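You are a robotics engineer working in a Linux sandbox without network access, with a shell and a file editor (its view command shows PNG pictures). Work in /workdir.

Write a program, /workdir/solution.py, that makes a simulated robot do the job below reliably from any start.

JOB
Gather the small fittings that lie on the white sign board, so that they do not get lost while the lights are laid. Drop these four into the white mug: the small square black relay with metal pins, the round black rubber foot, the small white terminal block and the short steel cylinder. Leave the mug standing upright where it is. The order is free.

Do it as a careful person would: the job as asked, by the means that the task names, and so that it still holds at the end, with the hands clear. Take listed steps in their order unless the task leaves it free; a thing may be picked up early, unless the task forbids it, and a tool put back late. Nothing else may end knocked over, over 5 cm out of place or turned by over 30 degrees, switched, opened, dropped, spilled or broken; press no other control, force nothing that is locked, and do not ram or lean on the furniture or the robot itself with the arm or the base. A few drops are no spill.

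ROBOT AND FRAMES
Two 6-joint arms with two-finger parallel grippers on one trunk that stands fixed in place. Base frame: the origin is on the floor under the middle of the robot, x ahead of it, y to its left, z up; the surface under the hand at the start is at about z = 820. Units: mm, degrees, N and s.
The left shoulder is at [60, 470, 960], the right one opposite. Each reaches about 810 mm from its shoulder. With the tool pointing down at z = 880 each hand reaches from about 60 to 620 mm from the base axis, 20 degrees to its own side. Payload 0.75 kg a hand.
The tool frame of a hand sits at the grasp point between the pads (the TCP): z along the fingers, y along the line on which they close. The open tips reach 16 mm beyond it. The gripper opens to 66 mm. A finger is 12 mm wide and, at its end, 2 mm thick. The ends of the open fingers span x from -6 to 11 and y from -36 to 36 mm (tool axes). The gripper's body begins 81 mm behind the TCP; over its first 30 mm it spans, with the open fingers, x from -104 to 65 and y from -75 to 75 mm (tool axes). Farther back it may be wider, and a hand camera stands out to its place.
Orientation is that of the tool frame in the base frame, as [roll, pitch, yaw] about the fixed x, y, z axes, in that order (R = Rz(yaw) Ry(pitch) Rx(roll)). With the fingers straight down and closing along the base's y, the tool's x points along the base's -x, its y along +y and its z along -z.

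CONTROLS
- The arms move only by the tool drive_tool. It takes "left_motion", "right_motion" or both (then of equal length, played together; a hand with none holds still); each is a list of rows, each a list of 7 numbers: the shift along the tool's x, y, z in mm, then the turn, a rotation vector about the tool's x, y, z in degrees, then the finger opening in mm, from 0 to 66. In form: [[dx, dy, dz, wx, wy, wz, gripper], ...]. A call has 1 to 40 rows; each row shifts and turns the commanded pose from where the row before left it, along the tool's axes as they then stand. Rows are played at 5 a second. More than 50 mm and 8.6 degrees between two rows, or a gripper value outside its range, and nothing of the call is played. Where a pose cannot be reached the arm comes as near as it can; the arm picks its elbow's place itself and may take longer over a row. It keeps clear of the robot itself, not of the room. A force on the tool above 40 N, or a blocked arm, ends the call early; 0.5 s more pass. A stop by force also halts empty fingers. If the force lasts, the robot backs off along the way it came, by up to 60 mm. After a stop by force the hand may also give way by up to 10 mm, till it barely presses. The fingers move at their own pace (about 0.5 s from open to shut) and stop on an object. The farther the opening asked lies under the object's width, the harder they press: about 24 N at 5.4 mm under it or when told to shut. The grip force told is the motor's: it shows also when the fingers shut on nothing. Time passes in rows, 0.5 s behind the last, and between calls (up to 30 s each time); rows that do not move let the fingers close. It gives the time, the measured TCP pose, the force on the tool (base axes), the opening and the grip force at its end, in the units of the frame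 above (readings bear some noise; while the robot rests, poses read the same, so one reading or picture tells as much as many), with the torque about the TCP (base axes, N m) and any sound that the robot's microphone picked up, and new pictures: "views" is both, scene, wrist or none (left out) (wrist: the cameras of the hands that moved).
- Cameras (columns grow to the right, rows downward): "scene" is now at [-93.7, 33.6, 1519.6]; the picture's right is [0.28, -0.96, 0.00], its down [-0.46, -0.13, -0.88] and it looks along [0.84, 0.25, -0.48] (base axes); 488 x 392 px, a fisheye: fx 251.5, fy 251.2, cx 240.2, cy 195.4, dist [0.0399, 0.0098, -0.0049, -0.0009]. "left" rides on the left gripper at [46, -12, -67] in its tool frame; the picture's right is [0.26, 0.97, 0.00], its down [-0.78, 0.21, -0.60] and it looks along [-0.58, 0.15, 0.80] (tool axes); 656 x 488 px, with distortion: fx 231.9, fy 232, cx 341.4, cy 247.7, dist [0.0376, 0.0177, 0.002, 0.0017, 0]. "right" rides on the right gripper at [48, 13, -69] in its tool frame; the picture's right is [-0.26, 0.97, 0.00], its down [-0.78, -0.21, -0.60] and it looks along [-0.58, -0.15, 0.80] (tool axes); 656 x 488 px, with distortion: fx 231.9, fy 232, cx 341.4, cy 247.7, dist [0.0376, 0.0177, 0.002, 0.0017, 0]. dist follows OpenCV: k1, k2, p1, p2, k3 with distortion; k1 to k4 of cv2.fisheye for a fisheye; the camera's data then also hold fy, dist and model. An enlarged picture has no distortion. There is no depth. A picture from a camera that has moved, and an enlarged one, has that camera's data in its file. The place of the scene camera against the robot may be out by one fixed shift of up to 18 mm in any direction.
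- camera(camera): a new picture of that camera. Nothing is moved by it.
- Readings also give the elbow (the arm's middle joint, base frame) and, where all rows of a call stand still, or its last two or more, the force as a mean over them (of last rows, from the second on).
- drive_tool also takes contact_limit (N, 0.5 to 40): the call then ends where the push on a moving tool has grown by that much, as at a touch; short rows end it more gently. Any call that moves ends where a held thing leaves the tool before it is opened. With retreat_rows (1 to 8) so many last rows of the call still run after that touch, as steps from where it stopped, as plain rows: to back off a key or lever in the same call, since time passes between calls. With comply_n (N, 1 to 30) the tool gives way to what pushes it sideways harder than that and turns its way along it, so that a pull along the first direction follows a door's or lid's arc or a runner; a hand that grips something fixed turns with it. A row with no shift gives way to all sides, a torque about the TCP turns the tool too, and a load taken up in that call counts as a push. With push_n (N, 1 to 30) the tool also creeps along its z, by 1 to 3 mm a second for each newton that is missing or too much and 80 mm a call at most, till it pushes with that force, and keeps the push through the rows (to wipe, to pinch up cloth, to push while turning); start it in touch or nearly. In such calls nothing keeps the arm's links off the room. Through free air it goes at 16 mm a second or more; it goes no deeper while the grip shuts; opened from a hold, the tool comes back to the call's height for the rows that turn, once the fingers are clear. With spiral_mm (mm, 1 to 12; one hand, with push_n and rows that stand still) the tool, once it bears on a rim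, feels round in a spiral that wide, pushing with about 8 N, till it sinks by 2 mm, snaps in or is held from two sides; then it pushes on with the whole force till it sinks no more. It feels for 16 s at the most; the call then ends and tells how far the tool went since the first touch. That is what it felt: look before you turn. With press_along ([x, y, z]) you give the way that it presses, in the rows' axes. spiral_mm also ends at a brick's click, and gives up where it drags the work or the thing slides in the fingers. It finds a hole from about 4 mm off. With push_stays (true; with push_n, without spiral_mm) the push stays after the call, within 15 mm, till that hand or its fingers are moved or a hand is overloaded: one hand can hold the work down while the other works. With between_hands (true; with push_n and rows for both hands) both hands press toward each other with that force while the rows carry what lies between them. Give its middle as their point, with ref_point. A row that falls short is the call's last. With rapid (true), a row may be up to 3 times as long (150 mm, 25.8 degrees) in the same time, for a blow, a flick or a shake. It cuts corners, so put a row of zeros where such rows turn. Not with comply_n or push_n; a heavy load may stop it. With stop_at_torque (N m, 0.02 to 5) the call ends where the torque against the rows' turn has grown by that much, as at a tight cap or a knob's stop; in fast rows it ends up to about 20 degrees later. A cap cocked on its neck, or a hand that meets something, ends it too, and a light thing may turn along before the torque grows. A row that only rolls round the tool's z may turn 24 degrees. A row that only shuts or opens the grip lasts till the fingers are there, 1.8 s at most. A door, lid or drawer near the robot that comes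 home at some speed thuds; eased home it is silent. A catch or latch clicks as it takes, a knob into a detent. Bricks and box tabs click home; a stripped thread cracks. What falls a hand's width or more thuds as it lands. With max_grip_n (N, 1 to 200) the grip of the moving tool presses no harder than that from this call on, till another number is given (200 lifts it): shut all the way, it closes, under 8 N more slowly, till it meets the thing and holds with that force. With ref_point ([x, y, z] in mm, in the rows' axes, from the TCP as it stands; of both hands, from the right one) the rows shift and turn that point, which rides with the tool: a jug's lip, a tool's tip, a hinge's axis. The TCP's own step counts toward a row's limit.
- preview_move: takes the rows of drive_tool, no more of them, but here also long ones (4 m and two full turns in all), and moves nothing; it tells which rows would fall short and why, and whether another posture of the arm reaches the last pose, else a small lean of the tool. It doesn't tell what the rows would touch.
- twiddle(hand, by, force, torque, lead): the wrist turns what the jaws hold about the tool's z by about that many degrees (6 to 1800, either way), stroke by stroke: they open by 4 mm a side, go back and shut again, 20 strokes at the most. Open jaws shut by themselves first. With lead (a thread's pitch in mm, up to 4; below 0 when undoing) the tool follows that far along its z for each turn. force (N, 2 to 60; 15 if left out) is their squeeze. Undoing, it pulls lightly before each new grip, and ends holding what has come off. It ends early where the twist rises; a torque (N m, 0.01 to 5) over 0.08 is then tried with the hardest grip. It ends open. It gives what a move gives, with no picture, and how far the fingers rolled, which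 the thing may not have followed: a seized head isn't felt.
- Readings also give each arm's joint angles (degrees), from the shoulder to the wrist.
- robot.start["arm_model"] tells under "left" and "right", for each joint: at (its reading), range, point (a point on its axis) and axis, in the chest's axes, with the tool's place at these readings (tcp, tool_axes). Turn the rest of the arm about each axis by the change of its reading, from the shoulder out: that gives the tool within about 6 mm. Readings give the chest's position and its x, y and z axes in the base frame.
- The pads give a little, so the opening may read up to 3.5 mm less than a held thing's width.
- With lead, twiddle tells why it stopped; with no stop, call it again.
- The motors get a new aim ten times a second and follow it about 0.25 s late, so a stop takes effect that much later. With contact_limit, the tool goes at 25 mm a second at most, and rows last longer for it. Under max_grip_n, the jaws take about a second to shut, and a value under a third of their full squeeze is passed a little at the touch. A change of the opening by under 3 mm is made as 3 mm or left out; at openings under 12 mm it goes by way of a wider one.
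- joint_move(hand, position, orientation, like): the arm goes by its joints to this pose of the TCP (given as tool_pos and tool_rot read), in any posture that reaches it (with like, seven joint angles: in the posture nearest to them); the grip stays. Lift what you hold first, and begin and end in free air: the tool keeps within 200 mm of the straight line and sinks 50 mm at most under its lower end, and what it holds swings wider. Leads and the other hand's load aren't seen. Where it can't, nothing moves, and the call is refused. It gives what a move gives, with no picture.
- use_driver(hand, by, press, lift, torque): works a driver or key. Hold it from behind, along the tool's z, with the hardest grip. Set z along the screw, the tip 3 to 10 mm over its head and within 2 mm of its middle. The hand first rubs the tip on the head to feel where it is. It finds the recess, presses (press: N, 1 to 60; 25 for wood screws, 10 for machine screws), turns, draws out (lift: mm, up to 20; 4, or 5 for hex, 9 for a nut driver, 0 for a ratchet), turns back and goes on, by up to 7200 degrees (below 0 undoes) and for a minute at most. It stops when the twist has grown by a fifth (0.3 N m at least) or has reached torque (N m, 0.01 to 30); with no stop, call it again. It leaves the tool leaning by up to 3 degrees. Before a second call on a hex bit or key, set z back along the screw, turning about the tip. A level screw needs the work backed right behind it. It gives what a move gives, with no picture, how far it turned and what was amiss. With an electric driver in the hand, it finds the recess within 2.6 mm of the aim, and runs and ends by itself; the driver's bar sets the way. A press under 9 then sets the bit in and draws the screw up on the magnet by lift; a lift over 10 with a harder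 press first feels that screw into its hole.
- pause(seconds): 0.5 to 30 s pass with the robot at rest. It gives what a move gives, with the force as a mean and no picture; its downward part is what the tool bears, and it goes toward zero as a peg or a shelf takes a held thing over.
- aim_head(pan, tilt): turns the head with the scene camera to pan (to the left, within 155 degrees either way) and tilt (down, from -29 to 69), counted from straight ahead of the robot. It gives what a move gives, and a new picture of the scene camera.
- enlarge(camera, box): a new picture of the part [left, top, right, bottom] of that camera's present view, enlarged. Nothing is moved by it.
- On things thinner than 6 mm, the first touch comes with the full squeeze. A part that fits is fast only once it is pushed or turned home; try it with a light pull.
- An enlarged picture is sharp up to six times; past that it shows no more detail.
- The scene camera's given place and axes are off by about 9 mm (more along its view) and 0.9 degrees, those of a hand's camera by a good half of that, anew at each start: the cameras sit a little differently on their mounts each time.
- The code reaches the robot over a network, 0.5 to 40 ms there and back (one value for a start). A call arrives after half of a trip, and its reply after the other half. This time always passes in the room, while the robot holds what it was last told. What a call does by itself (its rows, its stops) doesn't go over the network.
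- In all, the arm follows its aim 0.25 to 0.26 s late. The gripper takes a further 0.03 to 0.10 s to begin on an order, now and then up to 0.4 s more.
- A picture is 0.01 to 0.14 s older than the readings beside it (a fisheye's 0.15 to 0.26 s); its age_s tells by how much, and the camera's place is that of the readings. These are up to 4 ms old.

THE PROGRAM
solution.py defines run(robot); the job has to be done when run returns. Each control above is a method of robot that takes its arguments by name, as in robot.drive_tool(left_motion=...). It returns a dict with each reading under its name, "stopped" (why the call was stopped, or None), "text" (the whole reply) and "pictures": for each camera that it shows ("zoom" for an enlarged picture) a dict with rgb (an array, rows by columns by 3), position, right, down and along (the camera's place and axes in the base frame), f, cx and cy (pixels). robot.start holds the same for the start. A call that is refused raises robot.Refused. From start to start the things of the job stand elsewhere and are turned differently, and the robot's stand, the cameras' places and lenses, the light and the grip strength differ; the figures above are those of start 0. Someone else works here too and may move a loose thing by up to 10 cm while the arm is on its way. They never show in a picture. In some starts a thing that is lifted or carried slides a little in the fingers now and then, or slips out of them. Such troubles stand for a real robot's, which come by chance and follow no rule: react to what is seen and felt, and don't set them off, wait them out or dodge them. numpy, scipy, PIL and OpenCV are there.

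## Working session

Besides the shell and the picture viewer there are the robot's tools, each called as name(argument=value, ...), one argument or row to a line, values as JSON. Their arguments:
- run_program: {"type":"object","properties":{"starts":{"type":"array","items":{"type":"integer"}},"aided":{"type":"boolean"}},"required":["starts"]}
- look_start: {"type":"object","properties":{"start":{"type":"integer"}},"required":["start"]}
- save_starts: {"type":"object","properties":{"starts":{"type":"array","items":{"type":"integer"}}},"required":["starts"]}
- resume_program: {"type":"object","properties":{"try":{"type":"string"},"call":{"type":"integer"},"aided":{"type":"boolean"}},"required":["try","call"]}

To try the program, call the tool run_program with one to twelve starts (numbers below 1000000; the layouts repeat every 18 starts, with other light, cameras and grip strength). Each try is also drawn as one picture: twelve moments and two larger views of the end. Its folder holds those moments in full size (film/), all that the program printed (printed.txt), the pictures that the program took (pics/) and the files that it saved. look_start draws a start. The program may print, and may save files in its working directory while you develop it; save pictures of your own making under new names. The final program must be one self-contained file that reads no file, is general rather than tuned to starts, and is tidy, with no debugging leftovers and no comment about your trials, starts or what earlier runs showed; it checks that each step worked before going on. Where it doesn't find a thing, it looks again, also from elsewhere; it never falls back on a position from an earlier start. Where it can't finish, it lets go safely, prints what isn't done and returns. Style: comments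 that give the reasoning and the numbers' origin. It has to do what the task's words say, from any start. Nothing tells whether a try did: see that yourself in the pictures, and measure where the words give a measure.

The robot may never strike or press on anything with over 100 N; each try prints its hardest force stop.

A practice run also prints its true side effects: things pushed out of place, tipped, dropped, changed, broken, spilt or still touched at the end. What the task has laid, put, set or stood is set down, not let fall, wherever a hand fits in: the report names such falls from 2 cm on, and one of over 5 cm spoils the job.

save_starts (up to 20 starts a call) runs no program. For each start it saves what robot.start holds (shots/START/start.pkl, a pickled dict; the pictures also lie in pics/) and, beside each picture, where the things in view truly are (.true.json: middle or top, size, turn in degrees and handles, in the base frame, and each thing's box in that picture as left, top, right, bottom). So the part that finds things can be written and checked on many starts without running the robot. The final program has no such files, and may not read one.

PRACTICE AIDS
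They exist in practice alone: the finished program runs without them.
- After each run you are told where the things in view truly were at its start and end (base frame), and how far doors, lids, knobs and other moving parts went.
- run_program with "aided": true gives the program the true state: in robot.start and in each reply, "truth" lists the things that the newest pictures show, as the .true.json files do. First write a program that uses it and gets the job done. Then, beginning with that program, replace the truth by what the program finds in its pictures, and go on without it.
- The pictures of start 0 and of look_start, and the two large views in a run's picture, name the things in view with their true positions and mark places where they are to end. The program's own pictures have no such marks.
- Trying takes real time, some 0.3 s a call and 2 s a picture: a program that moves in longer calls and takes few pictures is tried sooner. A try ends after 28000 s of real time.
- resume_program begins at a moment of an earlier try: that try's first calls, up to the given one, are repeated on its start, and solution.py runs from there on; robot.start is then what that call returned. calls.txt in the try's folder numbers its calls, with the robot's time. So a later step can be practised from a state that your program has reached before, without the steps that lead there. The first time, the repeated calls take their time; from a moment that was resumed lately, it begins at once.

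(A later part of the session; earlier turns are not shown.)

```bash
cd /workdir && dev/build.sh && md5sum solution.py /tmp/final_candidate.py && wc -l solution.py && cat dev/build.sh && ls
```

```text
1402 solution.py
7fdce1bde9083a6846f480e2754a691b  solution.py
7fdce1bde9083a6846f480e2754a691b  /tmp/final_candidate.py
1402 solution.py
#!/bin/sh
cd /workdir; cat src/[a-f]_*.py > solution.py
for f in "$@"; do cat dev/$f.py >> solution.py; done
python3 -c "import runpy;runpy.run_path('solution.py')" && wc -l solution.py
dev
pics
runs
shots
solution.py
src
start0
```

run_program(
  starts=[200,201,202,203,204,205,206,207,208],
  aided=false,
)

```text
start 200: the program ran to its end; ended at 290 s after 187 calls; force stops 0; side effects: none; picture: runs/013_start200/film.png
truly, at the start (base frame, mm): small black relay middle [574.0, 195.0, 824.0], turned 17.0 degrees; mug middle [461.0, 118.0, 867.0], turned -126.0 degrees; terminal block middle [518.0, -1.0, 826.0], turned -157.0 degrees; rubber bumper middle [511.0, 273.0, 824.0], turned 28.0 degrees; steel sign standoff middle [570.0, -56.0, 829.0], turned -133.0 degrees; curled blue liner scrap middle [405.0, -319.0, 834.0], its own corners [[438.0, -392.0, 837.0], [435.0, -289.0, 829.0], [439.0, -287.0, 827.0], [438.0, -387.0, 837.0]], 66% lying open; self-adhesive light strip middle [534.0, -290.0, 829.0], its own corners [[502.0, -295.0, 821.0], [881.0, -155.0, 823.0], [881.0, -155.0, 829.0], [501.0, -299.0, 821.0]], 98% lying open; blue backing liner middle [535.0, -290.0, 829.0], its own corners [[462.0, -279.0, 826.0], [880.0, -154.0, 823.0], [880.0, -154.0, 829.0], [461.0, -283.0, 822.0]], 99% lying open
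truly, at the end (base frame, mm): small black relay middle [451.0, 137.0, 858.0], turned 80.0 degrees; mug middle [461.0, 118.0, 867.0], turned -126.0 degrees; terminal block middle [492.0, 138.0, 835.0], turned 103.0 degrees; steel sign standoff middle [471.0, 132.0, 846.0], turned -85.0 degrees; curled blue liner scrap middle [405.0, -319.0, 834.0], its own corners [[438.0, -392.0, 837.0], [435.0, -289.0, 829.0], [439.0, -287.0, 827.0], [438.0, -387.0, 837.0]], 66% lying open; self-adhesive light strip middle [534.0, -290.0, 829.0], its own corners [[502.0, -295.0, 821.0], [881.0, -155.0, 823.0], [881.0, -155.0, 829.0], [501.0, -299.0, 821.0]], 98% lying open; blue backing liner middle [535.0, -290.0, 829.0], its own corners [[462.0, -279.0, 826.0], [880.0, -154.0, 823.0], [880.0, -154.0, 829.0], [461.0, -283.0, 822.0]], 99% lying open
truly, parts that move: black smartphone side button slides from 0 (shut) to 1 (open) mm: -0 at the start, -0 to -0 on the way, -0 at the end
The relay is in the mug.
The rubber foot is in the mug.
The terminal block is in the mug.
The steel cylinder is in the mug.

start 201: the program ran to its end; ended at 260 s after 188 calls; force stops 0; side effects: none; picture: runs/013_start201/film.png
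truly, at the start (base frame, mm): small black relay middle [457.0, 226.0, 824.0], turned 46.0 degrees; mug middle [557.0, 52.0, 867.0], turned -93.0 degrees; terminal block middle [568.0, -68.0, 826.0], turned -26.0 degrees; rubber bumper middle [638.0, 243.0, 824.0], turned 33.0 degrees; steel sign standoff middle [381.0, -55.0, 829.0], turned 174.0 degrees; curled blue liner scrap middle [405.0, -319.0, 834.0], its own corners [[438.0, -392.0, 837.0], [435.0, -289.0, 829.0], [439.0, -287.0, 827.0], [438.0, -387.0, 837.0]], 66% lying open; self-adhesive light strip middle [534.0, -290.0, 829.0], its own corners [[502.0, -295.0, 821.0], [881.0, -155.0, 823.0], [881.0, -155.0, 829.0], [501.0, -299.0, 821.0]], 98% lying open; blue backing liner middle [535.0, -290.0, 829.0], its own corners [[462.0, -279.0, 826.0], [880.0, -154.0, 823.0], [880.0, -154.0, 829.0], [461.0, -283.0, 822.0]], 99% lying open
truly, at the end (base frame, mm): small black relay middle [566.0, 87.0, 831.0], turned -116.0 degrees; mug middle [557.0, 52.0, 867.0], turned -93.0 degrees; terminal block middle [538.0, 61.0, 833.0], turned -68.0 degrees; rubber bumper middle [556.0, 69.0, 831.0], turned 26.0 degrees; steel sign standoff middle [564.0, 75.0, 845.0], turned 51.0 degrees; curled blue liner scrap middle [405.0, -319.0, 834.0], its own corners [[438.0, -392.0, 837.0], [435.0, -289.0, 829.0], [439.0, -287.0, 827.0], [438.0, -387.0, 837.0]], 66% lying open; self-adhesive light strip middle [534.0, -290.0, 829.0], its own corners [[502.0, -295.0, 821.0], [881.0, -155.0, 823.0], [881.0, -155.0, 829.0], [501.0, -299.0, 821.0]], 98% lying open; blue backing liner middle [535.0, -290.0, 829.0], its own corners [[462.0, -279.0, 826.0], [880.0, -154.0, 823.0], [880.0, -154.0, 829.0], [461.0, -283.0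, 822.0]], 99% lying open
truly, parts that move: black smartphone side button slides from 0 (shut) to 1 (open) mm: -0 at the start, -0 to -0 on the way, -0 at the end
Setback: the terminal block is not where it was seen
The relay is in the mug.
The rubber foot is in the mug.
The terminal block is in the mug.
The steel cylinder is in the mug.

start 202: the program ran to its end; ended at 237 s after 169 calls; force stops 0; side effects: none; picture: runs/013_start202/film.png
truly, at the start (base frame, mm): small black relay middle [516.0, 255.0, 825.0], turned -150.0 degrees; mug middle [596.0, 165.0, 867.0], turned 93.0 degrees; terminal block middle [514.0, 18.0, 826.0], turned -5.0 degrees; rubber bumper middle [535.0, 58.0, 824.0], turned -149.0 degrees; steel sign standoff middle [607.0, -17.0, 829.0], turned -94.0 degrees
truly, at the end (base frame, mm): small black relay middle [610.0, 144.0, 831.0], turned 166.0 degrees; mug middle [596.0, 165.0, 867.0], turned 93.0 degrees; rubber bumper middle [596.0, 123.0, 831.0], turned 172.0 degrees; steel sign standoff middle [590.0, 145.0, 836.0], turned -38.0 degrees; curled blue liner scrap middle [455.0, -369.0, 834.0], its own corners [[488.0, -442.0, 837.0], [485.0, -339.0, 829.0], [489.0, -337.0, 827.0], [488.0, -437.0, 837.0]], 66% lying open; self-adhesive light strip middle [584.0, -340.0, 829.0], its own corners [[552.0, -345.0, 821.0], [931.0, -205.0, 823.0], [931.0, -205.0, 829.0], [551.0, -349.0, 821.0]], 98% lying open; blue backing liner middle [585.0, -340.0, 829.0], its own corners [[512.0, -329.0, 826.0], [930.0, -204.0, 823.0], [930.0, -204.0, 829.0], [511.0, -333.0, 822.0]], 99% lying open
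truly, parts that move: black smartphone side button slides from 0 (shut) to 1 (open) mm: -0 at the start, -0 to -0 on the way, -0 at the end
The relay is in the mug.
The rubber foot is in the mug.
The terminal block is in the mug.
The steel cylinder is in the mug.

start 203: the program ran to its end; ended at 263 s after 185 calls; force stops 0; side effects: none; picture: runs/013_start203/film.png
truly, at the start (base frame, mm): small black relay middle [522.0, 87.0, 824.0], turned -147.0 degrees; mug middle [534.0, -125.0, 867.0], turned -9.0 degrees; terminal block middle [440.0, -71.0, 826.0], turned -160.0 degrees; rubber bumper middle [447.0, 42.0, 824.0], turned -23.0 degrees; steel sign standoff middle [397.0, -113.0, 829.0], turned 156.0 degrees; curled blue liner scrap middle [405.0, -419.0, 834.0], its own corners [[438.0, -492.0, 837.0], [435.0, -389.0, 829.0], [439.0, -387.0, 827.0], [438.0, -487.0, 837.0]], 66% lying open
truly, at the end (base frame, mm): small black relay middle [520.0, -128.0, 840.0], turned -138.0 degrees; mug middle [534.0, -125.0, 867.0], turned -9.0 degrees; terminal block middle [496.0, -115.0, 833.0], turned -17.0 degrees; rubber bumper middle [518.0, -124.0, 831.0], turned -42.0 degrees; steel sign standoff middle [537.0, -116.0, 836.0], turned 123.0 degrees; curled blue liner scrap middle [405.0, -419.0, 834.0], its own corners [[438.0, -492.0, 837.0], [435.0, -389.0, 829.0], [439.0, -387.0, 827.0], [438.0, -487.0, 837.0]], 66% lying open; self-adhesive light strip middle [533.0, -390.0, 829.0], its own corners [[502.0, -395.0, 821.0], [881.0, -255.0, 823.0], [881.0, -255.0, 829.0], [500.0, -400.0, 821.0]], 98% lying open; blue backing liner middle [535.0, -390.0, 829.0], its own corners [[462.0, -379.0, 826.0], [880.0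, -254.0, 823.0], [880.0, -254.0, 829.0], [461.0, -383.0, 822.0]], 99% lying open
truly, parts that move: black smartphone side button slides from 0 (shut) to 1 (open) mm: -0 at the start, -0 to -0 on the way, -0 at the end
Setback: the fingers closed to 0 mm, not on the steel cylinder
The relay is in the mug.
The rubber foot is in the mug.
The terminal block is in the mug.
The steel cylinder is in the mug.

start 204: the program ran to its end; ended at 198 s after 143 calls; force stops 0; side effects: none; picture: runs/013_start204/film.png
truly, at the start (base frame, mm): small black relay middle [505.0, 265.0, 824.0], turned 95.0 degrees; mug middle [473.0, 111.0, 867.0], turned -16.0 degrees; terminal block middle [427.0, -74.0, 826.0], turned -65.0 degrees; steel sign standoff middle [389.0, -66.0, 829.0], turned -175.0 degrees; curled blue liner scrap middle [405.0, -319.0, 834.0], its own corners [[438.0, -392.0, 837.0], [435.0, -289.0, 829.0], [439.0, -287.0, 827.0], [438.0, -387.0, 837.0]], 66% lying open; self-adhesive light strip middle [533.0, -290.0, 829.0], its own corners [[502.0, -295.0, 821.0], [881.0, -155.0, 823.0], [881.0, -155.0, 829.0], [500.0, -300.0, 821.0]], 98% lying open; blue backing liner middle [535.0, -290.0, 829.0], its own corners [[462.0, -279.0, 826.0], [880.0, -154.0, 823.0], [880.0, -154.0, 829.0], [461.0, -283.0, 822.0]], 99% lying open
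truly, at the end (base frame, mm): small black relay middle [463.0, 109.0, 831.0], turned 142.0 degrees; mug middle [473.0, 111.0, 867.0], turned -16.0 degrees; terminal block middle [468.0, 139.0, 836.0], turned 153.0 degrees; rubber bumper middle [467.0, 123.0, 840.0], turned 23.0 degrees; steel sign standoff middle [435.0, 121.0, 836.0], turned -22.0 degrees; curled blue liner scrap middle [405.0, -319.0, 834.0], its own corners [[438.0, -392.0, 837.0], [435.0, -289.0, 829.0], [439.0, -287.0, 827.0], [438.0, -387.0, 837.0]], 66% lying open; self-adhesive light strip middle [533.0, -290.0, 829.0], its own corners [[502.0, -295.0, 821.0], [881.0, -155.0, 823.0], [881.0, -155.0, 829.0], [500.0, -300.0, 821.0]], 98% lying open; blue backing liner middle [535.0, -290.0, 829.0], its own corners [[462.0, -279.0, 826.0], [880.0, -154.0, 823.0], [880.0, -154.0, 829.0], [461.0, -283.0, 822.0]], 99% lying open
truly, parts that move: black smartphone side button slides from 0 (shut) to 1 (open) mm: -0 at the start, -0 to -0 on the way, -0 at the end
The relay is in the mug.
The rubber foot is in the mug.
The terminal block is in the mug.
The steel cylinder is in the mug.

start 205: the program ran to its end; ended at 234 s after 165 calls; force stops 0; side effects: none; picture: runs/013_start205/film.png
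truly, at the start (base frame, mm): small black relay middle [371.0, 229.0, 824.0], turned 169.0 degrees; mug middle [499.0, 115.0, 867.0], turned 26.0 degrees; terminal block middle [452.0, -115.0, 826.0], turned 63.0 degrees; rubber bumper middle [495.0, 268.0, 824.0], turned -4.0 degrees; steel sign standoff middle [393.0, -44.0, 829.0], turned -87.0 degrees; curled blue liner scrap middle [405.0, -319.0, 834.0], its own corners [[438.0, -392.0, 837.0], [435.0, -289.0, 829.0], [439.0, -287.0, 827.0], [438.0, -387.0, 837.0]], 66% lying open; self-adhesive light strip middle [533.0, -290.0, 829.0], its own corners [[502.0, -295.0, 821.0], [881.0, -155.0, 823.0], [881.0, -155.0, 829.0], [500.0, -300.0, 821.0]], 98% lying open; blue backing liner middle [535.0, -290.0, 829.0], its own corners [[462.0, -279.0, 826.0], [880.0, -154.0, 823.0], [880.0, -154.0, 829.0], [461.0, -283.0, 822.0]], 99% lying open
truly, at the end (base frame, mm): small black relay middle [502.0, 94.0, 836.0], turned 46.0 degrees; mug middle [499.0, 115.0, 867.0], turned 26.0 degrees; terminal block middle [469.0, 93.0, 835.0], turned 126.0 degrees; rubber bumper middle [492.0, 108.0, 831.0], turned -28.0 degrees; steel sign standoff middle [466.0, 122.0, 836.0], turned -32.0 degrees; curled blue liner scrap middle [405.0, -319.0, 834.0], its own corners [[438.0, -392.0, 837.0], [435.0, -289.0, 829.0], [439.0, -287.0, 827.0], [438.0, -387.0, 837.0]], 66% lying open; self-adhesive light strip middle [533.0, -290.0, 829.0], its own corners [[502.0, -295.0, 821.0], [881.0, -155.0, 823.0], [881.0, -155.0, 829.0], [500.0, -300.0, 821.0]], 98% lying open; blue backing liner middle [535.0, -290.0, 829.0], its own corners [[462.0, -279.0, 826.0], [880.0, -154.0, 823.0], [880.0, -154.0, 829.0], [461.0, -283.0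, 822.0]], 99% lying open
truly, parts that move: black smartphone side button slides from 0 (shut) to 1 (open) mm: -0 at the start, -0 to -0 on the way, -0 at the end
The relay is in the mug.
The rubber foot is in the mug.
The terminal block is in the mug.
The steel cylinder is in the mug.

start 206: the program ran to its end; ended at 314 s after 212 calls; force stops 0; side effects: none; picture: runs/013_start206/film.png
truly, at the start (base frame, mm): small black relay middle [460.0, 45.0, 824.0], turned 150.0 degrees; mug middle [552.0, 89.0, 867.0], turned 86.0 degrees; terminal block middle [678.0, -132.0, 826.0], turned -168.0 degrees; rubber bumper middle [632.0, 205.0, 824.0], turned 103.0 degrees; steel sign standoff middle [489.0, -120.0, 829.0], turned 81.0 degrees; curled blue liner scrap middle [405.0, -369.0, 834.0], its own corners [[438.0, -442.0, 837.0], [435.0, -339.0, 829.0], [439.0, -337.0, 827.0], [438.0, -437.0, 837.0]], 66% lying open; self-adhesive light strip middle [533.0, -340.0, 829.0], its own corners [[502.0, -345.0, 821.0], [881.0, -205.0, 823.0], [881.0, -205.0, 829.0], [500.0, -350.0, 821.0]], 98% lying open; blue backing liner middle [535.0, -340.0, 829.0], its own corners [[462.0, -329.0, 826.0], [880.0, -204.0, 823.0], [880.0, -204.0, 829.0], [461.0, -333.0, 822.0]], 99% lying open
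truly, at the end (base frame, mm): small black relay middle [555.0, 64.0, 831.0], turned 137.0 degrees; mug middle [553.0, 89.0, 867.0], turned 86.0 degrees; terminal block middle [539.0, 83.0, 842.0], turned 139.0 degrees; steel sign standoff middle [560.0, 91.0, 836.0], turned 147.0 degrees; curled blue liner scrap middle [405.0, -369.0, 834.0], its own corners [[438.0, -442.0, 837.0], [435.0, -339.0, 829.0], [439.0, -337.0, 827.0], [438.0, -437.0, 837.0]], 66% lying open; self-adhesive light strip middle [533.0, -340.0, 829.0], its own corners [[502.0, -345.0, 821.0], [881.0, -205.0, 823.0], [881.0, -205.0, 829.0], [500.0, -350.0, 821.0]], 98% lying open; blue backing liner middle [535.0, -340.0, 829.0], its own corners [[462.0, -329.0, 826.0], [880.0, -204.0, 823.0], [880.0, -204.0, 829.0], [461.0, -333.0, 822.0]], 99% lying open
truly, parts that move: black smartphone side button slides from 0 (shut) to 1 (open) mm: -0 at the start, -0 to -0 on the way, -0 at the end
Setback: the relay is not where it was seen
The relay is in the mug.
The rubber foot is in the mug.
The terminal block is in the mug.
The steel cylinder is in the mug.

start 207: the program ran to its end; ended at 183 s after 145 calls; force stops 0; side effects: none; picture: runs/013_start207/film.png
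truly, at the start (base frame, mm): small black relay middle [447.0, 111.0, 824.0], turned -124.0 degrees; mug middle [539.0, 217.0, 867.0], turned 177.0 degrees; terminal block middle [434.0, 20.0, 826.0], turned 165.0 degrees; rubber bumper middle [625.0, 326.0, 824.0], turned -90.0 degrees; steel sign standoff middle [384.0, 87.0, 829.0], turned -1.0 degrees; curled blue liner scrap middle [405.0, -319.0, 834.0], its own corners [[438.0, -392.0, 837.0], [435.0, -289.0, 829.0], [439.0, -287.0, 827.0], [438.0, -387.0, 837.0]], 66% lying open; self-adhesive light strip middle [534.0, -290.0, 829.0], its own corners [[502.0, -295.0, 821.0], [881.0, -155.0, 823.0], [881.0, -155.0, 829.0], [501.0, -299.0, 821.0]], 98% lying open; blue backing liner middle [535.0, -290.0, 829.0], its own corners [[462.0, -279.0, 826.0], [880.0, -154.0, 823.0], [880.0, -154.0, 829.0], [461.0, -283.0, 822.0]], 99% lying open
truly, at the end (base frame, mm): small black relay middle [549.0, 204.0, 831.0], turned 170.0 degrees; mug middle [539.0, 217.0, 867.0], turned 177.0 degrees; terminal block middle [562.0, 217.0, 841.0], turned 178.0 degrees; rubber bumper middle [558.0, 219.0, 852.0], turned -47.0 degrees; steel sign standoff middle [556.0, 237.0, 836.0], turned -75.0 degrees; curled blue liner scrap middle [405.0, -319.0, 834.0], its own corners [[438.0, -392.0, 837.0], [435.0, -289.0, 829.0], [439.0, -287.0, 827.0], [438.0, -387.0, 837.0]], 66% lying open; self-adhesive light strip middle [534.0, -290.0, 829.0], its own corners [[502.0, -295.0, 821.0], [881.0, -155.0, 823.0], [881.0, -155.0, 829.0], [501.0, -299.0, 821.0]], 98% lying open; blue backing liner middle [535.0, -290.0, 829.0], its own corners [[462.0, -279.0, 826.0], [880.0, -154.0, 823.0], [880.0, -154.0, 829.0], [461.0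, -283.0, 822.0]], 99% lying open
truly, parts that move: black smartphone side button slides from 0 (shut) to 1 (open) mm: -0 at the start, -0 to -0 on the way, -0 at the end
The relay is in the mug.
The rubber foot is in the mug.
The terminal block is in the mug.
The steel cylinder is in the mug.

start 208: the program ran to its end; ended at 243 s after 171 calls; force stops 0; side effects: none; picture: runs/013_start208/film.png
truly, at the start (base frame, mm): small black relay middle [569.0, 181.0, 824.0], turned 165.0 degrees; mug middle [434.0, 27.0, 867.0], turned 144.0 degrees; terminal block middle [651.0, -148.0, 826.0], turned -137.0 degrees; rubber bumper middle [624.0, 234.0, 824.0], turned -27.0 degrees; steel sign standoff middle [368.0, -143.0, 829.0], turned -116.0 degrees; curled blue liner scrap middle [405.0, -419.0, 834.0], its own corners [[438.0, -492.0, 837.0], [435.0, -389.0, 829.0], [439.0, -387.0, 827.0], [438.0, -487.0, 837.0]], 66% lying open
truly, at the end (base frame, mm): small black relay middle [437.0, 26.0, 836.0], turned -27.0 degrees; mug middle [434.0, 27.0, 867.0], turned 144.0 degrees; terminal block middle [435.0, 1.0, 838.0], turned -147.0 degrees; rubber bumper middle [446.0, 11.0, 831.0], turned -53.0 degrees; steel sign standoff middle [469.0, 21.0, 836.0], turned -106.0 degrees; curled blue liner scrap middle [405.0, -419.0, 834.0], its own corners [[438.0, -492.0, 837.0], [435.0, -389.0, 829.0], [439.0, -387.0, 827.0], [438.0, -487.0, 837.0]], 66% lying open; self-adhesive light strip middle [533.0, -390.0, 829.0], its own corners [[502.0, -395.0, 821.0], [881.0, -255.0, 823.0], [881.0, -255.0, 829.0], [500.0, -400.0, 821.0]], 98% lying open; blue backing liner middle [535.0, -390.0, 829.0], its own corners [[462.0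, -379.0, 826.0], [880.0, -254.0, 823.0], [880.0, -254.0, 829.0], [461.0, -383.0, 822.0]], 99% lying open
truly, parts that move: black smartphone side button slides from 0 (shut) to 1 (open) mm: -0 at the start, -0 to -0 on the way, -0 at the end
Setback: the relay is not where it was seen
The relay is in the mug.
The rubber foot is in the mug.
The terminal block is in the mug.
The steel cylinder is in the mug.
```

run_program(
  starts=[209,210,211,212,213,214,215,216,217],
  aided=false,
)

```text
start 209: the program ran to its end; ended at 231 s after 168 calls; force stops 0; side effects: none; picture: runs/014_start209/film.png
truly, at the start (base frame, mm): small black relay middle [453.0, 251.0, 824.0], turned 109.0 degrees; mug middle [528.0, 55.0, 867.0], turned -145.0 degrees; terminal block middle [636.0, -123.0, 826.0], turned -93.0 degrees; rubber bumper middle [415.0, 191.0, 824.0], turned 93.0 degrees; steel sign standoff middle [368.0, 18.0, 829.0], turned 38.0 degrees; curled blue liner scrap middle [405.0, -319.0, 834.0], its own corners [[438.0, -392.0, 837.0], [435.0, -289.0, 829.0], [439.0, -287.0, 827.0], [438.0, -387.0, 837.0]], 66% lying open; self-adhesive light strip middle [534.0, -290.0, 829.0], its own corners [[502.0, -295.0, 821.0], [881.0, -155.0, 823.0], [881.0, -155.0, 829.0], [501.0, -299.0, 821.0]], 98% lying open; blue backing liner middle [535.0, -290.0, 829.0], its own corners [[462.0, -279.0, 826.0], [880.0, -154.0, 823.0], [880.0, -154.0, 829.0], [461.0, -283.0, 822.0]], 99% lying open
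truly, at the end (base frame, mm): small black relay middle [531.0, 68.0, 831.0], turned -37.0 degrees; mug middle [528.0, 55.0, 867.0], turned -145.0 degrees; terminal block middle [543.0, 46.0, 839.0], turned -120.0 degrees; rubber bumper middle [556.0, 53.0, 831.0], turned 72.0 degrees; steel sign standoff middle [552.0, 79.0, 836.0], turned 54.0 degrees; curled blue liner scrap middle [405.0, -319.0, 834.0], its own corners [[438.0, -392.0, 837.0], [435.0, -289.0, 829.0], [439.0, -287.0, 827.0], [438.0, -387.0, 837.0]], 66% lying open; self-adhesive light strip middle [534.0, -290.0, 829.0], its own corners [[502.0, -295.0, 821.0], [881.0, -155.0, 823.0], [881.0, -155.0, 829.0], [501.0, -299.0, 821.0]], 98% lying open; blue backing liner middle [535.0, -290.0, 829.0], its own corners [[462.0, -279.0, 826.0], [880.0, -154.0, 823.0], [880.0, -154.0, 829.0], [461.0, -283.0, 822.0]], 99% lying open
truly, parts that move: black smartphone side button slides from 0 (shut) to 1 (open) mm: -0 at the start, -0 to -0 on the way, -0 at the end
The relay is in the mug.
The rubber foot is in the mug.
The terminal block is in the mug.
The steel cylinder is in the mug.

start 210: the program ran to its end; ended at 206 s after 142 calls; force stops 0; side effects: none; picture: runs/014_start210/film.png
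truly, at the start (base frame, mm): small black relay middle [464.0, 118.0, 824.0], turned 34.0 degrees; mug middle [483.0, 8.0, 867.0], turned 4.0 degrees; terminal block middle [504.0, -71.0, 826.0], turned 91.0 degrees; rubber bumper middle [606.0, 260.0, 824.0], turned 37.0 degrees; steel sign standoff middle [409.0, 95.0, 829.0], turned 141.0 degrees; curled blue liner scrap middle [405.0, -369.0, 834.0], its own corners [[438.0, -442.0, 837.0], [435.0, -339.0, 829.0], [439.0, -337.0, 827.0], [438.0, -437.0, 837.0]], 66% lying open; self-adhesive light strip middle [533.0, -340.0, 829.0], its own corners [[502.0, -345.0, 821.0], [881.0, -205.0, 823.0], [881.0, -205.0, 829.0], [500.0, -350.0, 821.0]], 98% lying open; blue backing liner middle [535.0, -340.0, 829.0], its own corners [[462.0, -329.0, 826.0], [880.0, -204.0, 823.0], [880.0, -204.0, 829.0], [461.0, -333.0, 822.0]], 99% lying open
truly, at the end (base frame, mm): small black relay middle [475.0, 12.0, 836.0], turned -171.0 degrees; mug middle [483.0, 8.0, 867.0], turned 4.0 degrees; terminal block middle [444.0, -3.0, 837.0], turned 9.0 degrees; rubber bumper middle [460.0, 4.0, 831.0], turned 4.0 degrees; steel sign standoff middle [476.0, -15.0, 836.0], turned -87.0 degrees; curled blue liner scrap middle [405.0, -369.0, 834.0], its own corners [[438.0, -442.0, 837.0], [435.0, -339.0, 829.0], [439.0, -337.0, 827.0], [438.0, -437.0, 837.0]], 66% lying open; self-adhesive light strip middle [533.0, -340.0, 829.0], its own corners [[502.0, -345.0, 821.0], [881.0, -205.0, 823.0], [881.0, -205.0, 829.0], [500.0, -350.0, 821.0]], 98% lying open; blue backing liner middle [535.0, -340.0, 829.0], its own corners [[462.0, -329.0, 826.0], [880.0, -204.0, 823.0], [880.0, -204.0, 829.0], [461.0, -333.0, 822.0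]], 99% lying open
truly, parts that move: black smartphone side button slides from 0 (shut) to 1 (open) mm: -0 at the start, -0 to -0 on the way, -0 at the end
The relay is in the mug.
The rubber foot is in the mug.
The terminal block is in the mug.
The steel cylinder is in the mug.

start 211: the program ran to its end; ended at 246 s after 161 calls; force stops 0; side effects: none; picture: runs/014_start211/film.png
truly, at the start (base frame, mm): small black relay middle [546.0, 209.0, 824.0], turned 28.0 degrees; mug middle [491.0, -45.0, 867.0], turned -89.0 degrees; terminal block middle [640.0, -168.0, 826.0], turned -170.0 degrees; rubber bumper middle [668.0, 213.0, 824.0], turned 166.0 degrees; steel sign standoff middle [585.0, -102.0, 829.0], turned -171.0 degrees
truly, at the end (base frame, mm): mug middle [491.0, -45.0, 867.0], turned -89.0 degrees; rubber bumper middle [501.0, -30.0, 836.0], turned 130.0 degrees; curled blue liner scrap middle [455.0, -419.0, 834.0], its own corners [[488.0, -492.0, 837.0], [485.0, -389.0, 829.0], [489.0, -387.0, 827.0], [488.0, -487.0, 837.0]], 66% lying open; self-adhesive light strip middle [584.0, -390.0, 829.0], its own corners [[552.0, -395.0, 821.0], [931.0, -255.0, 823.0], [931.0, -255.0, 829.0], [551.0, -399.0, 821.0]], 98% lying open; blue backing liner middle [585.0, -390.0, 829.0], its own corners [[512.0, -379.0, 826.0], [930.0, -254.0, 823.0], [930.0, -254.0, 829.0], [511.0, -383.0, 822.0]], 99% lying open
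truly, parts that move: black smartphone side button slides from 0 (shut) to 1 (open) mm: -0 at the start, -0 to -0 on the way, -0 at the end
The relay is in the mug.
The rubber foot is in the mug.
The terminal block is in the mug.
The steel cylinder is in the mug.

start 212: the program ran to its end; ended at 276 s after 183 calls; force stops 0; side effects: none; picture: runs/014_start212/film.png
truly, at the start (base frame, mm): small black relay middle [398.0, 231.0, 825.0], turned 26.0 degrees; mug middle [492.0, 66.0, 867.0], turned 71.0 degrees; terminal block middle [461.0, -37.0, 826.0], turned -134.0 degrees; rubber bumper middle [570.0, 223.0, 824.0], turned 36.0 degrees; steel sign standoff middle [455.0, -87.0, 829.0], turned -107.0 degrees; curled blue liner scrap middle [405.0, -319.0, 834.0], its own corners [[438.0, -392.0, 837.0], [435.0, -289.0, 829.0], [439.0, -287.0, 827.0], [438.0, -387.0, 837.0]], 66% lying open; self-adhesive light strip middle [533.0, -290.0, 829.0], its own corners [[502.0, -295.0, 821.0], [881.0, -155.0, 823.0], [881.0, -155.0, 829.0], [500.0, -300.0, 821.0]], 98% lying open; blue backing liner middle [535.0, -290.0, 829.0], its own corners [[462.0, -279.0, 826.0], [880.0, -154.0, 823.0], [880.0, -154.0, 829.0], [461.0, -283.0, 822.0]], 99% lying open
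truly, at the end (base frame, mm): small black relay middle [471.0, 61.0, 839.0], turned 56.0 degrees; mug middle [492.0, 66.0, 867.0], turned 71.0 degrees; terminal block middle [505.0, 56.0, 837.0], turned -97.0 degrees; rubber bumper middle [489.0, 49.0, 831.0], turned 12.0 degrees; steel sign standoff middle [492.0, 29.0, 836.0], turned 105.0 degrees; curled blue liner scrap middle [405.0, -319.0, 834.0], its own corners [[438.0, -392.0, 837.0], [435.0, -289.0, 829.0], [439.0, -287.0, 827.0], [438.0, -387.0, 837.0]], 66% lying open; self-adhesive light strip middle [533.0, -290.0, 829.0], its own corners [[502.0, -295.0, 821.0], [881.0, -155.0, 823.0], [881.0, -155.0, 829.0], [500.0, -300.0, 821.0]], 98% lying open; blue backing liner middle [535.0, -290.0, 829.0], its own corners [[462.0, -279.0, 826.0], [880.0, -154.0, 823.0], [880.0, -154.0, 829.0], [461.0, -283.0, 822.0]], 99% lying open
truly, parts that move: black smartphone side button slides from 0 (shut) to 1 (open) mm: -0 at the start, -0 to -0 on the way, -0 at the end
The relay is in the mug.
The rubber foot is in the mug.
The terminal block is in the mug.
The steel cylinder is in the mug.

start 213: the program ran to its end; ended at 220 s after 167 calls; force stops 0; side effects: none; picture: runs/014_start213/film.png
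truly, at the start (base frame, mm): small black relay middle [360.0, 197.0, 824.0], turned 155.0 degrees; mug middle [588.0, 50.0, 867.0], turned 0.0 degrees; terminal block middle [488.0, -6.0, 826.0], turned 10.0 degrees; rubber bumper middle [525.0, 124.0, 824.0], turned -75.0 degrees; curled blue liner scrap middle [405.0, -369.0, 834.0], its own corners [[438.0, -442.0, 837.0], [435.0, -339.0, 829.0], [439.0, -337.0, 827.0], [438.0, -437.0, 837.0]], 66% lying open
truly, at the end (base frame, mm): small black relay middle [581.0, 45.0, 831.0], turned 104.0 degrees; mug middle [588.0, 50.0, 867.0], turned 0.0 degrees; terminal block middle [558.0, 40.0, 833.0], turned -160.0 degrees; rubber bumper middle [583.0, 40.0, 840.0], turned 12.0 degrees; curled blue liner scrap middle [405.0, -369.0, 834.0], its own corners [[438.0, -442.0, 837.0], [435.0, -339.0, 829.0], [439.0, -337.0, 827.0], [438.0, -437.0, 837.0]], 66% lying open; self-adhesive light strip middle [533.0, -340.0, 829.0], its own corners [[502.0, -345.0, 821.0], [881.0, -205.0, 823.0], [881.0, -205.0, 829.0], [500.0, -350.0, 821.0]], 98% lying open; blue backing liner middle [535.0, -340.0, 829.0], its own corners [[462.0, -329.0, 826.0], [880.0, -204.0, 823.0], [880.0, -204.0, 829.0], [461.0, -333.0, 822.0]], 99% lying open
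truly, parts that move: black smartphone side button slides from 0 (shut) to 1 (open) mm: -0 at the start, -0 to -0 on the way, -0 at the end
Setback: the steel cylinder is not where it was seen
The relay is in the mug.
The rubber foot is in the mug.
The terminal block is in the mug.
The steel cylinder is in the mug.

start 214: the program ran to its end; ended at 228 s after 165 calls; force stops 0; side effects: none; picture: runs/014_start214/film.png
truly, at the start (base frame, mm): small black relay middle [456.0, 93.0, 824.0], turned -19.0 degrees; mug middle [574.0, 107.0, 867.0], turned 179.0 degrees; terminal block middle [537.0, -24.0, 826.0], turned 84.0 degrees; rubber bumper middle [545.0, 298.0, 824.0], turned -153.0 degrees; steel sign standoff middle [361.0, -6.0, 829.0], turned -101.0 degrees; curled blue liner scrap middle [455.0, -369.0, 834.0], its own corners [[488.0, -442.0, 837.0], [485.0, -339.0, 829.0], [489.0, -337.0, 827.0], [488.0, -437.0, 837.0]], 66% lying open
truly, at the end (base frame, mm): small black relay middle [579.0, 91.0, 839.0], turned -96.0 degrees; mug middle [574.0, 107.0, 867.0], turned 179.0 degrees; terminal block middle [573.0, 114.0, 833.0], turned 163.0 degrees; rubber bumper middle [599.0, 98.0, 831.0], turned -125.0 degrees; steel sign standoff middle [611.0, 113.0, 836.0], turned -159.0 degrees; curled blue liner scrap middle [455.0, -369.0, 834.0], its own corners [[488.0, -442.0, 837.0], [485.0, -339.0, 829.0], [489.0, -337.0, 827.0], [488.0, -437.0, 837.0]], 66% lying open; self-adhesive light strip middle [584.0, -340.0, 829.0], its own corners [[552.0, -345.0, 821.0], [931.0, -205.0, 823.0], [931.0, -205.0, 829.0], [551.0, -349.0, 821.0]], 98% lying open; blue backing liner middle [585.0, -340.0, 829.0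], its own corners [[512.0, -329.0, 826.0], [930.0, -204.0, 823.0], [930.0, -204.0, 829.0], [511.0, -333.0, 822.0]], 99% lying open
truly, parts that move: black smartphone side button slides from 0 (shut) to 1 (open) mm: -0 at the start, -0 to -0 on the way, -0 at the end
Setback: the steel cylinder is not where it was seen
The relay is in the mug.
The rubber foot is in the mug.
The terminal block is in the mug.
The steel cylinder is in the mug.

start 215: the program ran to its end; ended at 2140 s after 1885 calls; force stops 0; side effects: none; picture: runs/014_start215/film.png
truly, at the start (base frame, mm): small black relay middle [422.0, 326.0, 824.0], turned -164.0 degrees; mug middle [458.0, 110.0, 867.0], turned 157.0 degrees; terminal block middle [550.0, -66.0, 826.0], turned 130.0 degrees; rubber bumper middle [593.0, 321.0, 824.0], turned -154.0 degrees; steel sign standoff middle [543.0, 25.0, 829.0], turned -152.0 degrees; curled blue liner scrap middle [405.0, -319.0, 834.0], its own corners [[438.0, -392.0, 837.0], [435.0, -289.0, 829.0], [439.0, -287.0, 827.0], [438.0, -387.0, 837.0]], 66% lying open
truly, at the end (base frame, mm): small black relay middle [422.0, 326.0, 824.0], turned -164.0 degrees; mug middle [458.0, 110.0, 867.0], turned 157.0 degrees; terminal block middle [550.0, -66.0, 826.0], turned 130.0 degrees; rubber bumper middle [593.0, 321.0, 824.0], turned -154.0 degrees; curled blue liner scrap middle [405.0, -319.0, 834.0], its own corners [[438.0, -392.0, 837.0], [435.0, -289.0, 829.0], [439.0, -287.0, 827.0], [438.0, -387.0, 837.0]], 66% lying open; self-adhesive light strip middle [534.0, -290.0, 829.0], its own corners [[502.0, -295.0, 821.0], [881.0, -155.0, 823.0], [881.0, -155.0, 829.0], [501.0, -299.0, 821.0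]], 98% lying open; blue backing liner middle [535.0, -290.0, 829.0], its own corners [[462.0, -279.0, 826.0], [880.0, -154.0, 823.0], [880.0, -154.0, 829.0], [461.0, -283.0, 822.0]], 99% lying open
truly, parts that move: black smartphone side button slides from 0 (shut) to 1 (open) mm: -0 at the start, -0 to -0 on the way, -0 at the end
inst the board
Setback: the right arm could not be calibrated against the board
Setback: the right arm could not be calibrated against the board
Setback: the right arm could not be calibrated against the board
Setback: the right arm could not be calibrated against the board
Setback: the right arm could not be calibrated against the board
Setback: the right arm could not be calibrated against the board
Setback: the right arm could not be calibrated against the board
Setback: the right arm could not be calibrated against the board
Setback: the right arm could not be calibrated against the board
Setback: the right arm could not be calibrated against the board
Setback: the right arm could not be calibrated against the board
Setback: the right arm could not be calibrated against the board
Setback: the right arm could not be calibrated against the board
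Setback: the right arm could not be calibrated against the board
Setback: the right arm could not be calibrated against the board
Setback: the right arm could not be calibrated against the board
Setback: the right arm could not be calibrated against the board
Setback: the right arm could not be calibrated against the board
Setback: the right arm could not be calibrated against the board
Setback: the right arm could not be calibrated against the board
Setback: the right arm could not be calibrated against the board
Setback: the right arm could not be calibrated against the board
Setback: the right arm could not be calibrated against the board
Setback: the right arm could not be calibrated against the board
Setback: the right arm could not be calibrated against the board
Setback: the right arm could not be calibrated against the board
Setback: the right arm could not be calibrated against the board
Setback: the right arm could not be calibrated against the board
Setback: the right arm could not be calibrated against the board
Setback: the right arm could not be calibrated against the board
Setback: the right arm could not be calibrated against the board
Setback: the right arm could not be calibrated against the board
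Setback: the right arm could not be calibrated against the board
Not known to be done: the relay is not in sight, nor was it let go in the mug.
Not known to be done: the rubber foot is not in sight, nor was it let go in the mug.
Not known to be done: the terminal block is not in sight, nor was it let go in the mug.
Not known to be done: the steel cylinder is not in sight, nor was it let go in the mug.

start 216: the program ran to its end; ended at 238 s after 174 calls; force stops 0; side effects: none; picture: runs/014_start216/film.png
truly, at the start (base frame, mm): small black relay middle [597.0, 220.0, 824.0], turned -62.0 degrees; mug middle [511.0, 77.0, 867.0], turned -179.0 degrees; terminal block middle [666.0, -114.0, 826.0], turned 51.0 degrees; rubber bumper middle [500.0, 199.0, 824.0], turned -3.0 degrees; steel sign standoff middle [483.0, 11.0, 829.0], turned -32.0 degrees; curled blue liner scrap middle [405.0, -369.0, 834.0], its own corners [[438.0, -442.0, 837.0], [435.0, -339.0, 829.0], [439.0, -337.0, 827.0], [438.0, -437.0, 837.0]], 66% lying open; self-adhesive light strip middle [533.0, -340.0, 829.0], its own corners [[502.0, -345.0, 821.0], [881.0, -205.0, 823.0], [881.0, -205.0, 829.0], [500.0, -350.0, 821.0]], 98% lying open; blue backing liner middle [535.0, -340.0, 829.0], its own corners [[462.0, -329.0, 826.0], [880.0, -204.0, 823.0], [880.0, -204.0, 829.0], [461.0, -333.0, 822.0]], 99% lying open
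truly, at the end (base frame, mm): mug middle [511.0, 78.0, 867.0], turned -179.0 degrees; terminal block middle [536.0, 70.0, 842.0], turned 39.0 degrees; rubber bumper middle [535.0, 71.0, 831.0], turned -5.0 degrees; steel sign standoff middle [521.0, 56.0, 836.0], turned -46.0 degrees; curled blue liner scrap middle [405.0, -369.0, 834.0], its own corners [[438.0, -442.0, 837.0], [435.0, -339.0, 829.0], [439.0, -337.0, 827.0], [438.0, -437.0, 837.0]], 66% lying open; self-adhesive light strip middle [533.0, -340.0, 829.0], its own corners [[502.0, -345.0, 821.0], [881.0, -205.0, 823.0], [881.0, -205.0, 829.0], [500.0, -350.0, 821.0]], 98% lying open; blue backing liner middle [535.0, -340.0, 829.0], its own corners [[462.0, -329.0, 826.0], [880.0, -204.0, 823.0], [880.0, -204.0, 829.0], [461.0, -333.0, 822.0]], 99% lying open
truly, parts that move: black smartphone side button slides from 0 (shut) to 1 (open) mm: -0 at the start, -0 to -0 on the way, -0 at the end
The relay is in the mug.
The rubber foot is in the mug.
The terminal block is in the mug.
The steel cylinder is in the mug.

start 217: the program ran to its end; ended at 224 s after 161 calls; force stops 0; side effects: none; picture: runs/014_start217/film.png
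truly, at the start (base frame, mm): small black relay middle [432.0, 57.0, 824.0], turned 118.0 degrees; mug middle [462.0, -37.0, 867.0], turned -144.0 degrees; terminal block middle [567.0, -164.0, 826.0], turned 116.0 degrees; rubber bumper middle [674.0, 175.0, 824.0], turned -22.0 degrees; steel sign standoff middle [461.0, -228.0, 829.0], turned 101.0 degrees; curled blue liner scrap middle [405.0, -419.0, 834.0], its own corners [[438.0, -492.0, 837.0], [435.0, -389.0, 829.0], [439.0, -387.0, 827.0], [438.0, -487.0, 837.0]], 66% lying open
truly, at the end (base frame, mm): small black relay middle [462.0, -25.0, 831.0], turned -100.0 degrees; mug middle [463.0, -36.0, 867.0], turned -144.0 degrees; terminal block middle [488.0, -11.0, 833.0], turned 111.0 degrees; rubber bumper middle [455.0, -35.0, 840.0], turned -104.0 degrees; steel sign standoff middle [497.0, -37.0, 836.0], turned -28.0 degrees; curled blue liner scrap middle [405.0, -419.0, 834.0], its own corners [[438.0, -492.0, 837.0], [435.0, -389.0, 829.0], [439.0, -387.0, 827.0], [438.0, -487.0, 837.0]], 66% lying open; self-adhesive light strip middle [533.0, -390.0, 829.0], its own corners [[502.0, -395.0, 821.0], [881.0, -255.0, 823.0], [881.0, -255.0, 829.0], [500.0, -400.0, 821.0]], 98% lying open; blue backing liner middle [535.0, -390.0, 829.0], its own corners [[462.0, -379.0, 826.0], [880.0, -254.0, 823.0], [880.0, -254.0, 829.0], [461.0, -383.0, 822.0]], 99% lying open
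truly, parts that move: black smartphone side button slides from 0 (shut) to 1 (open) mm: -0 at the start, -0 to -0 on the way, -0 at the end
Setback: the terminal block is not where it was seen
The relay is in the mug.
The rubber foot is in the mug.
The terminal block is in the mug.
The steel cylinder is in the mug.
```

```bash
cd /workdir && ls runs/014_start215 && sort runs/014_start215/printed.txt | uniq -c && head -40 runs/014_start215/calls.txt | cut -c1-200 && ls runs/014_start215/pics | head -40 && ls dev src && wc -l src/*
```

```text
calls.txt
film
film.png
pics
printed.txt
solution.py
      1 Not known to be done: the relay is not in sight, nor was it let go in the mug.
      1 Not known to be done: the rubber foot is not in sight, nor was it let go in the mug.
      1 Not known to be done: the steel cylinder is not in sight, nor was it let go in the mug.
      1 Not known to be done: the terminal block is not in sight, nor was it let go in the mug.
     40 Setback: the right arm could not be calibrated against the board
1 0.8 s joint_move
2 1.5 s joint_move
3 4.7 s drive_tool
4 13.2 s drive_tool
5 15.8 s drive_tool
6 16.9 s aim_head
7 16.9 s enlarge
8 17.0 s enlarge
9 17.0 s enlarge
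10 17.0 s enlarge
11 17.1 s enlarge
12 17.1 s enlarge
13 17.2 s enlarge
14 17.2 s enlarge
15 17.2 s enlarge
16 17.3 s enlarge
17 17.3 s enlarge
18 17.3 s enlarge
19 20.9 s drive_tool
20 21.0 s enlarge
21 21.1 s camera
22 25.2 s drive_tool
23 25.2 s camera
24 27.7 s drive_tool
25 27.8 s camera
26 30.8 s drive_tool
27 30.8 s camera
28 33.2 s drive_tool
29 33.2 s camera
30 38.3 s drive_tool
31 40.9 s drive_tool
32 40.9 s enlarge
33 41.0 s camera
34 46.0 s drive_tool
35 46.1 s enlarge
36 46.2 s camera
37 49.3 s drive_tool
38 49.3 s enlarge
39 49.4 s camera
40 52.8 s drive_tool
000_left.json
000_left.png
000_right.json
000_right.png
000_scene.json
000_scene.png
007_scene.json
007_scene.png
008_zoom.json
008_zoom.png
009_zoom.json
009_zoom.png
010_zoom.json
010_zoom.png
011_zoom.json
011_zoom.png
012_zoom.json
012_zoom.png
013_zoom.json
013_zoom.png
014_zoom.json
014_zoom.png
015_zoom.json
015_zoom.png
016_zoom.json
016_zoom.png
017_zoom.json
017_zoom.png
018_zoom.json
018_zoom.png
019_zoom.json
019_zoom.png
021_zoom.json
021_zoom.png
022_left.json
022_left.png
025_left.json
025_left.png
027_left.json
027_left.png
dev:
ana.py
ba.py
build.sh
ds.py
exp3.py
exp4.py
explib.py
kin.py
layouts.py
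mont.py
reg.py
slip.py
t_arm.py
t_cover.py
t_faint.py
t_lip.py
t_lip2.py
t_lying.py
t_weak.py
tips.py
tips2.py
trace.py
wrap.py

src:
a_base.py
b_arm.py
c_cal.py
d_see.py
e_plan.py
f_job.py
  197 src/a_base.py
  286 src/b_arm.py
  154 src/c_cal.py
  276 src/d_see.py
  187 src/e_plan.py
  302 src/f_job.py
 1402 total
```

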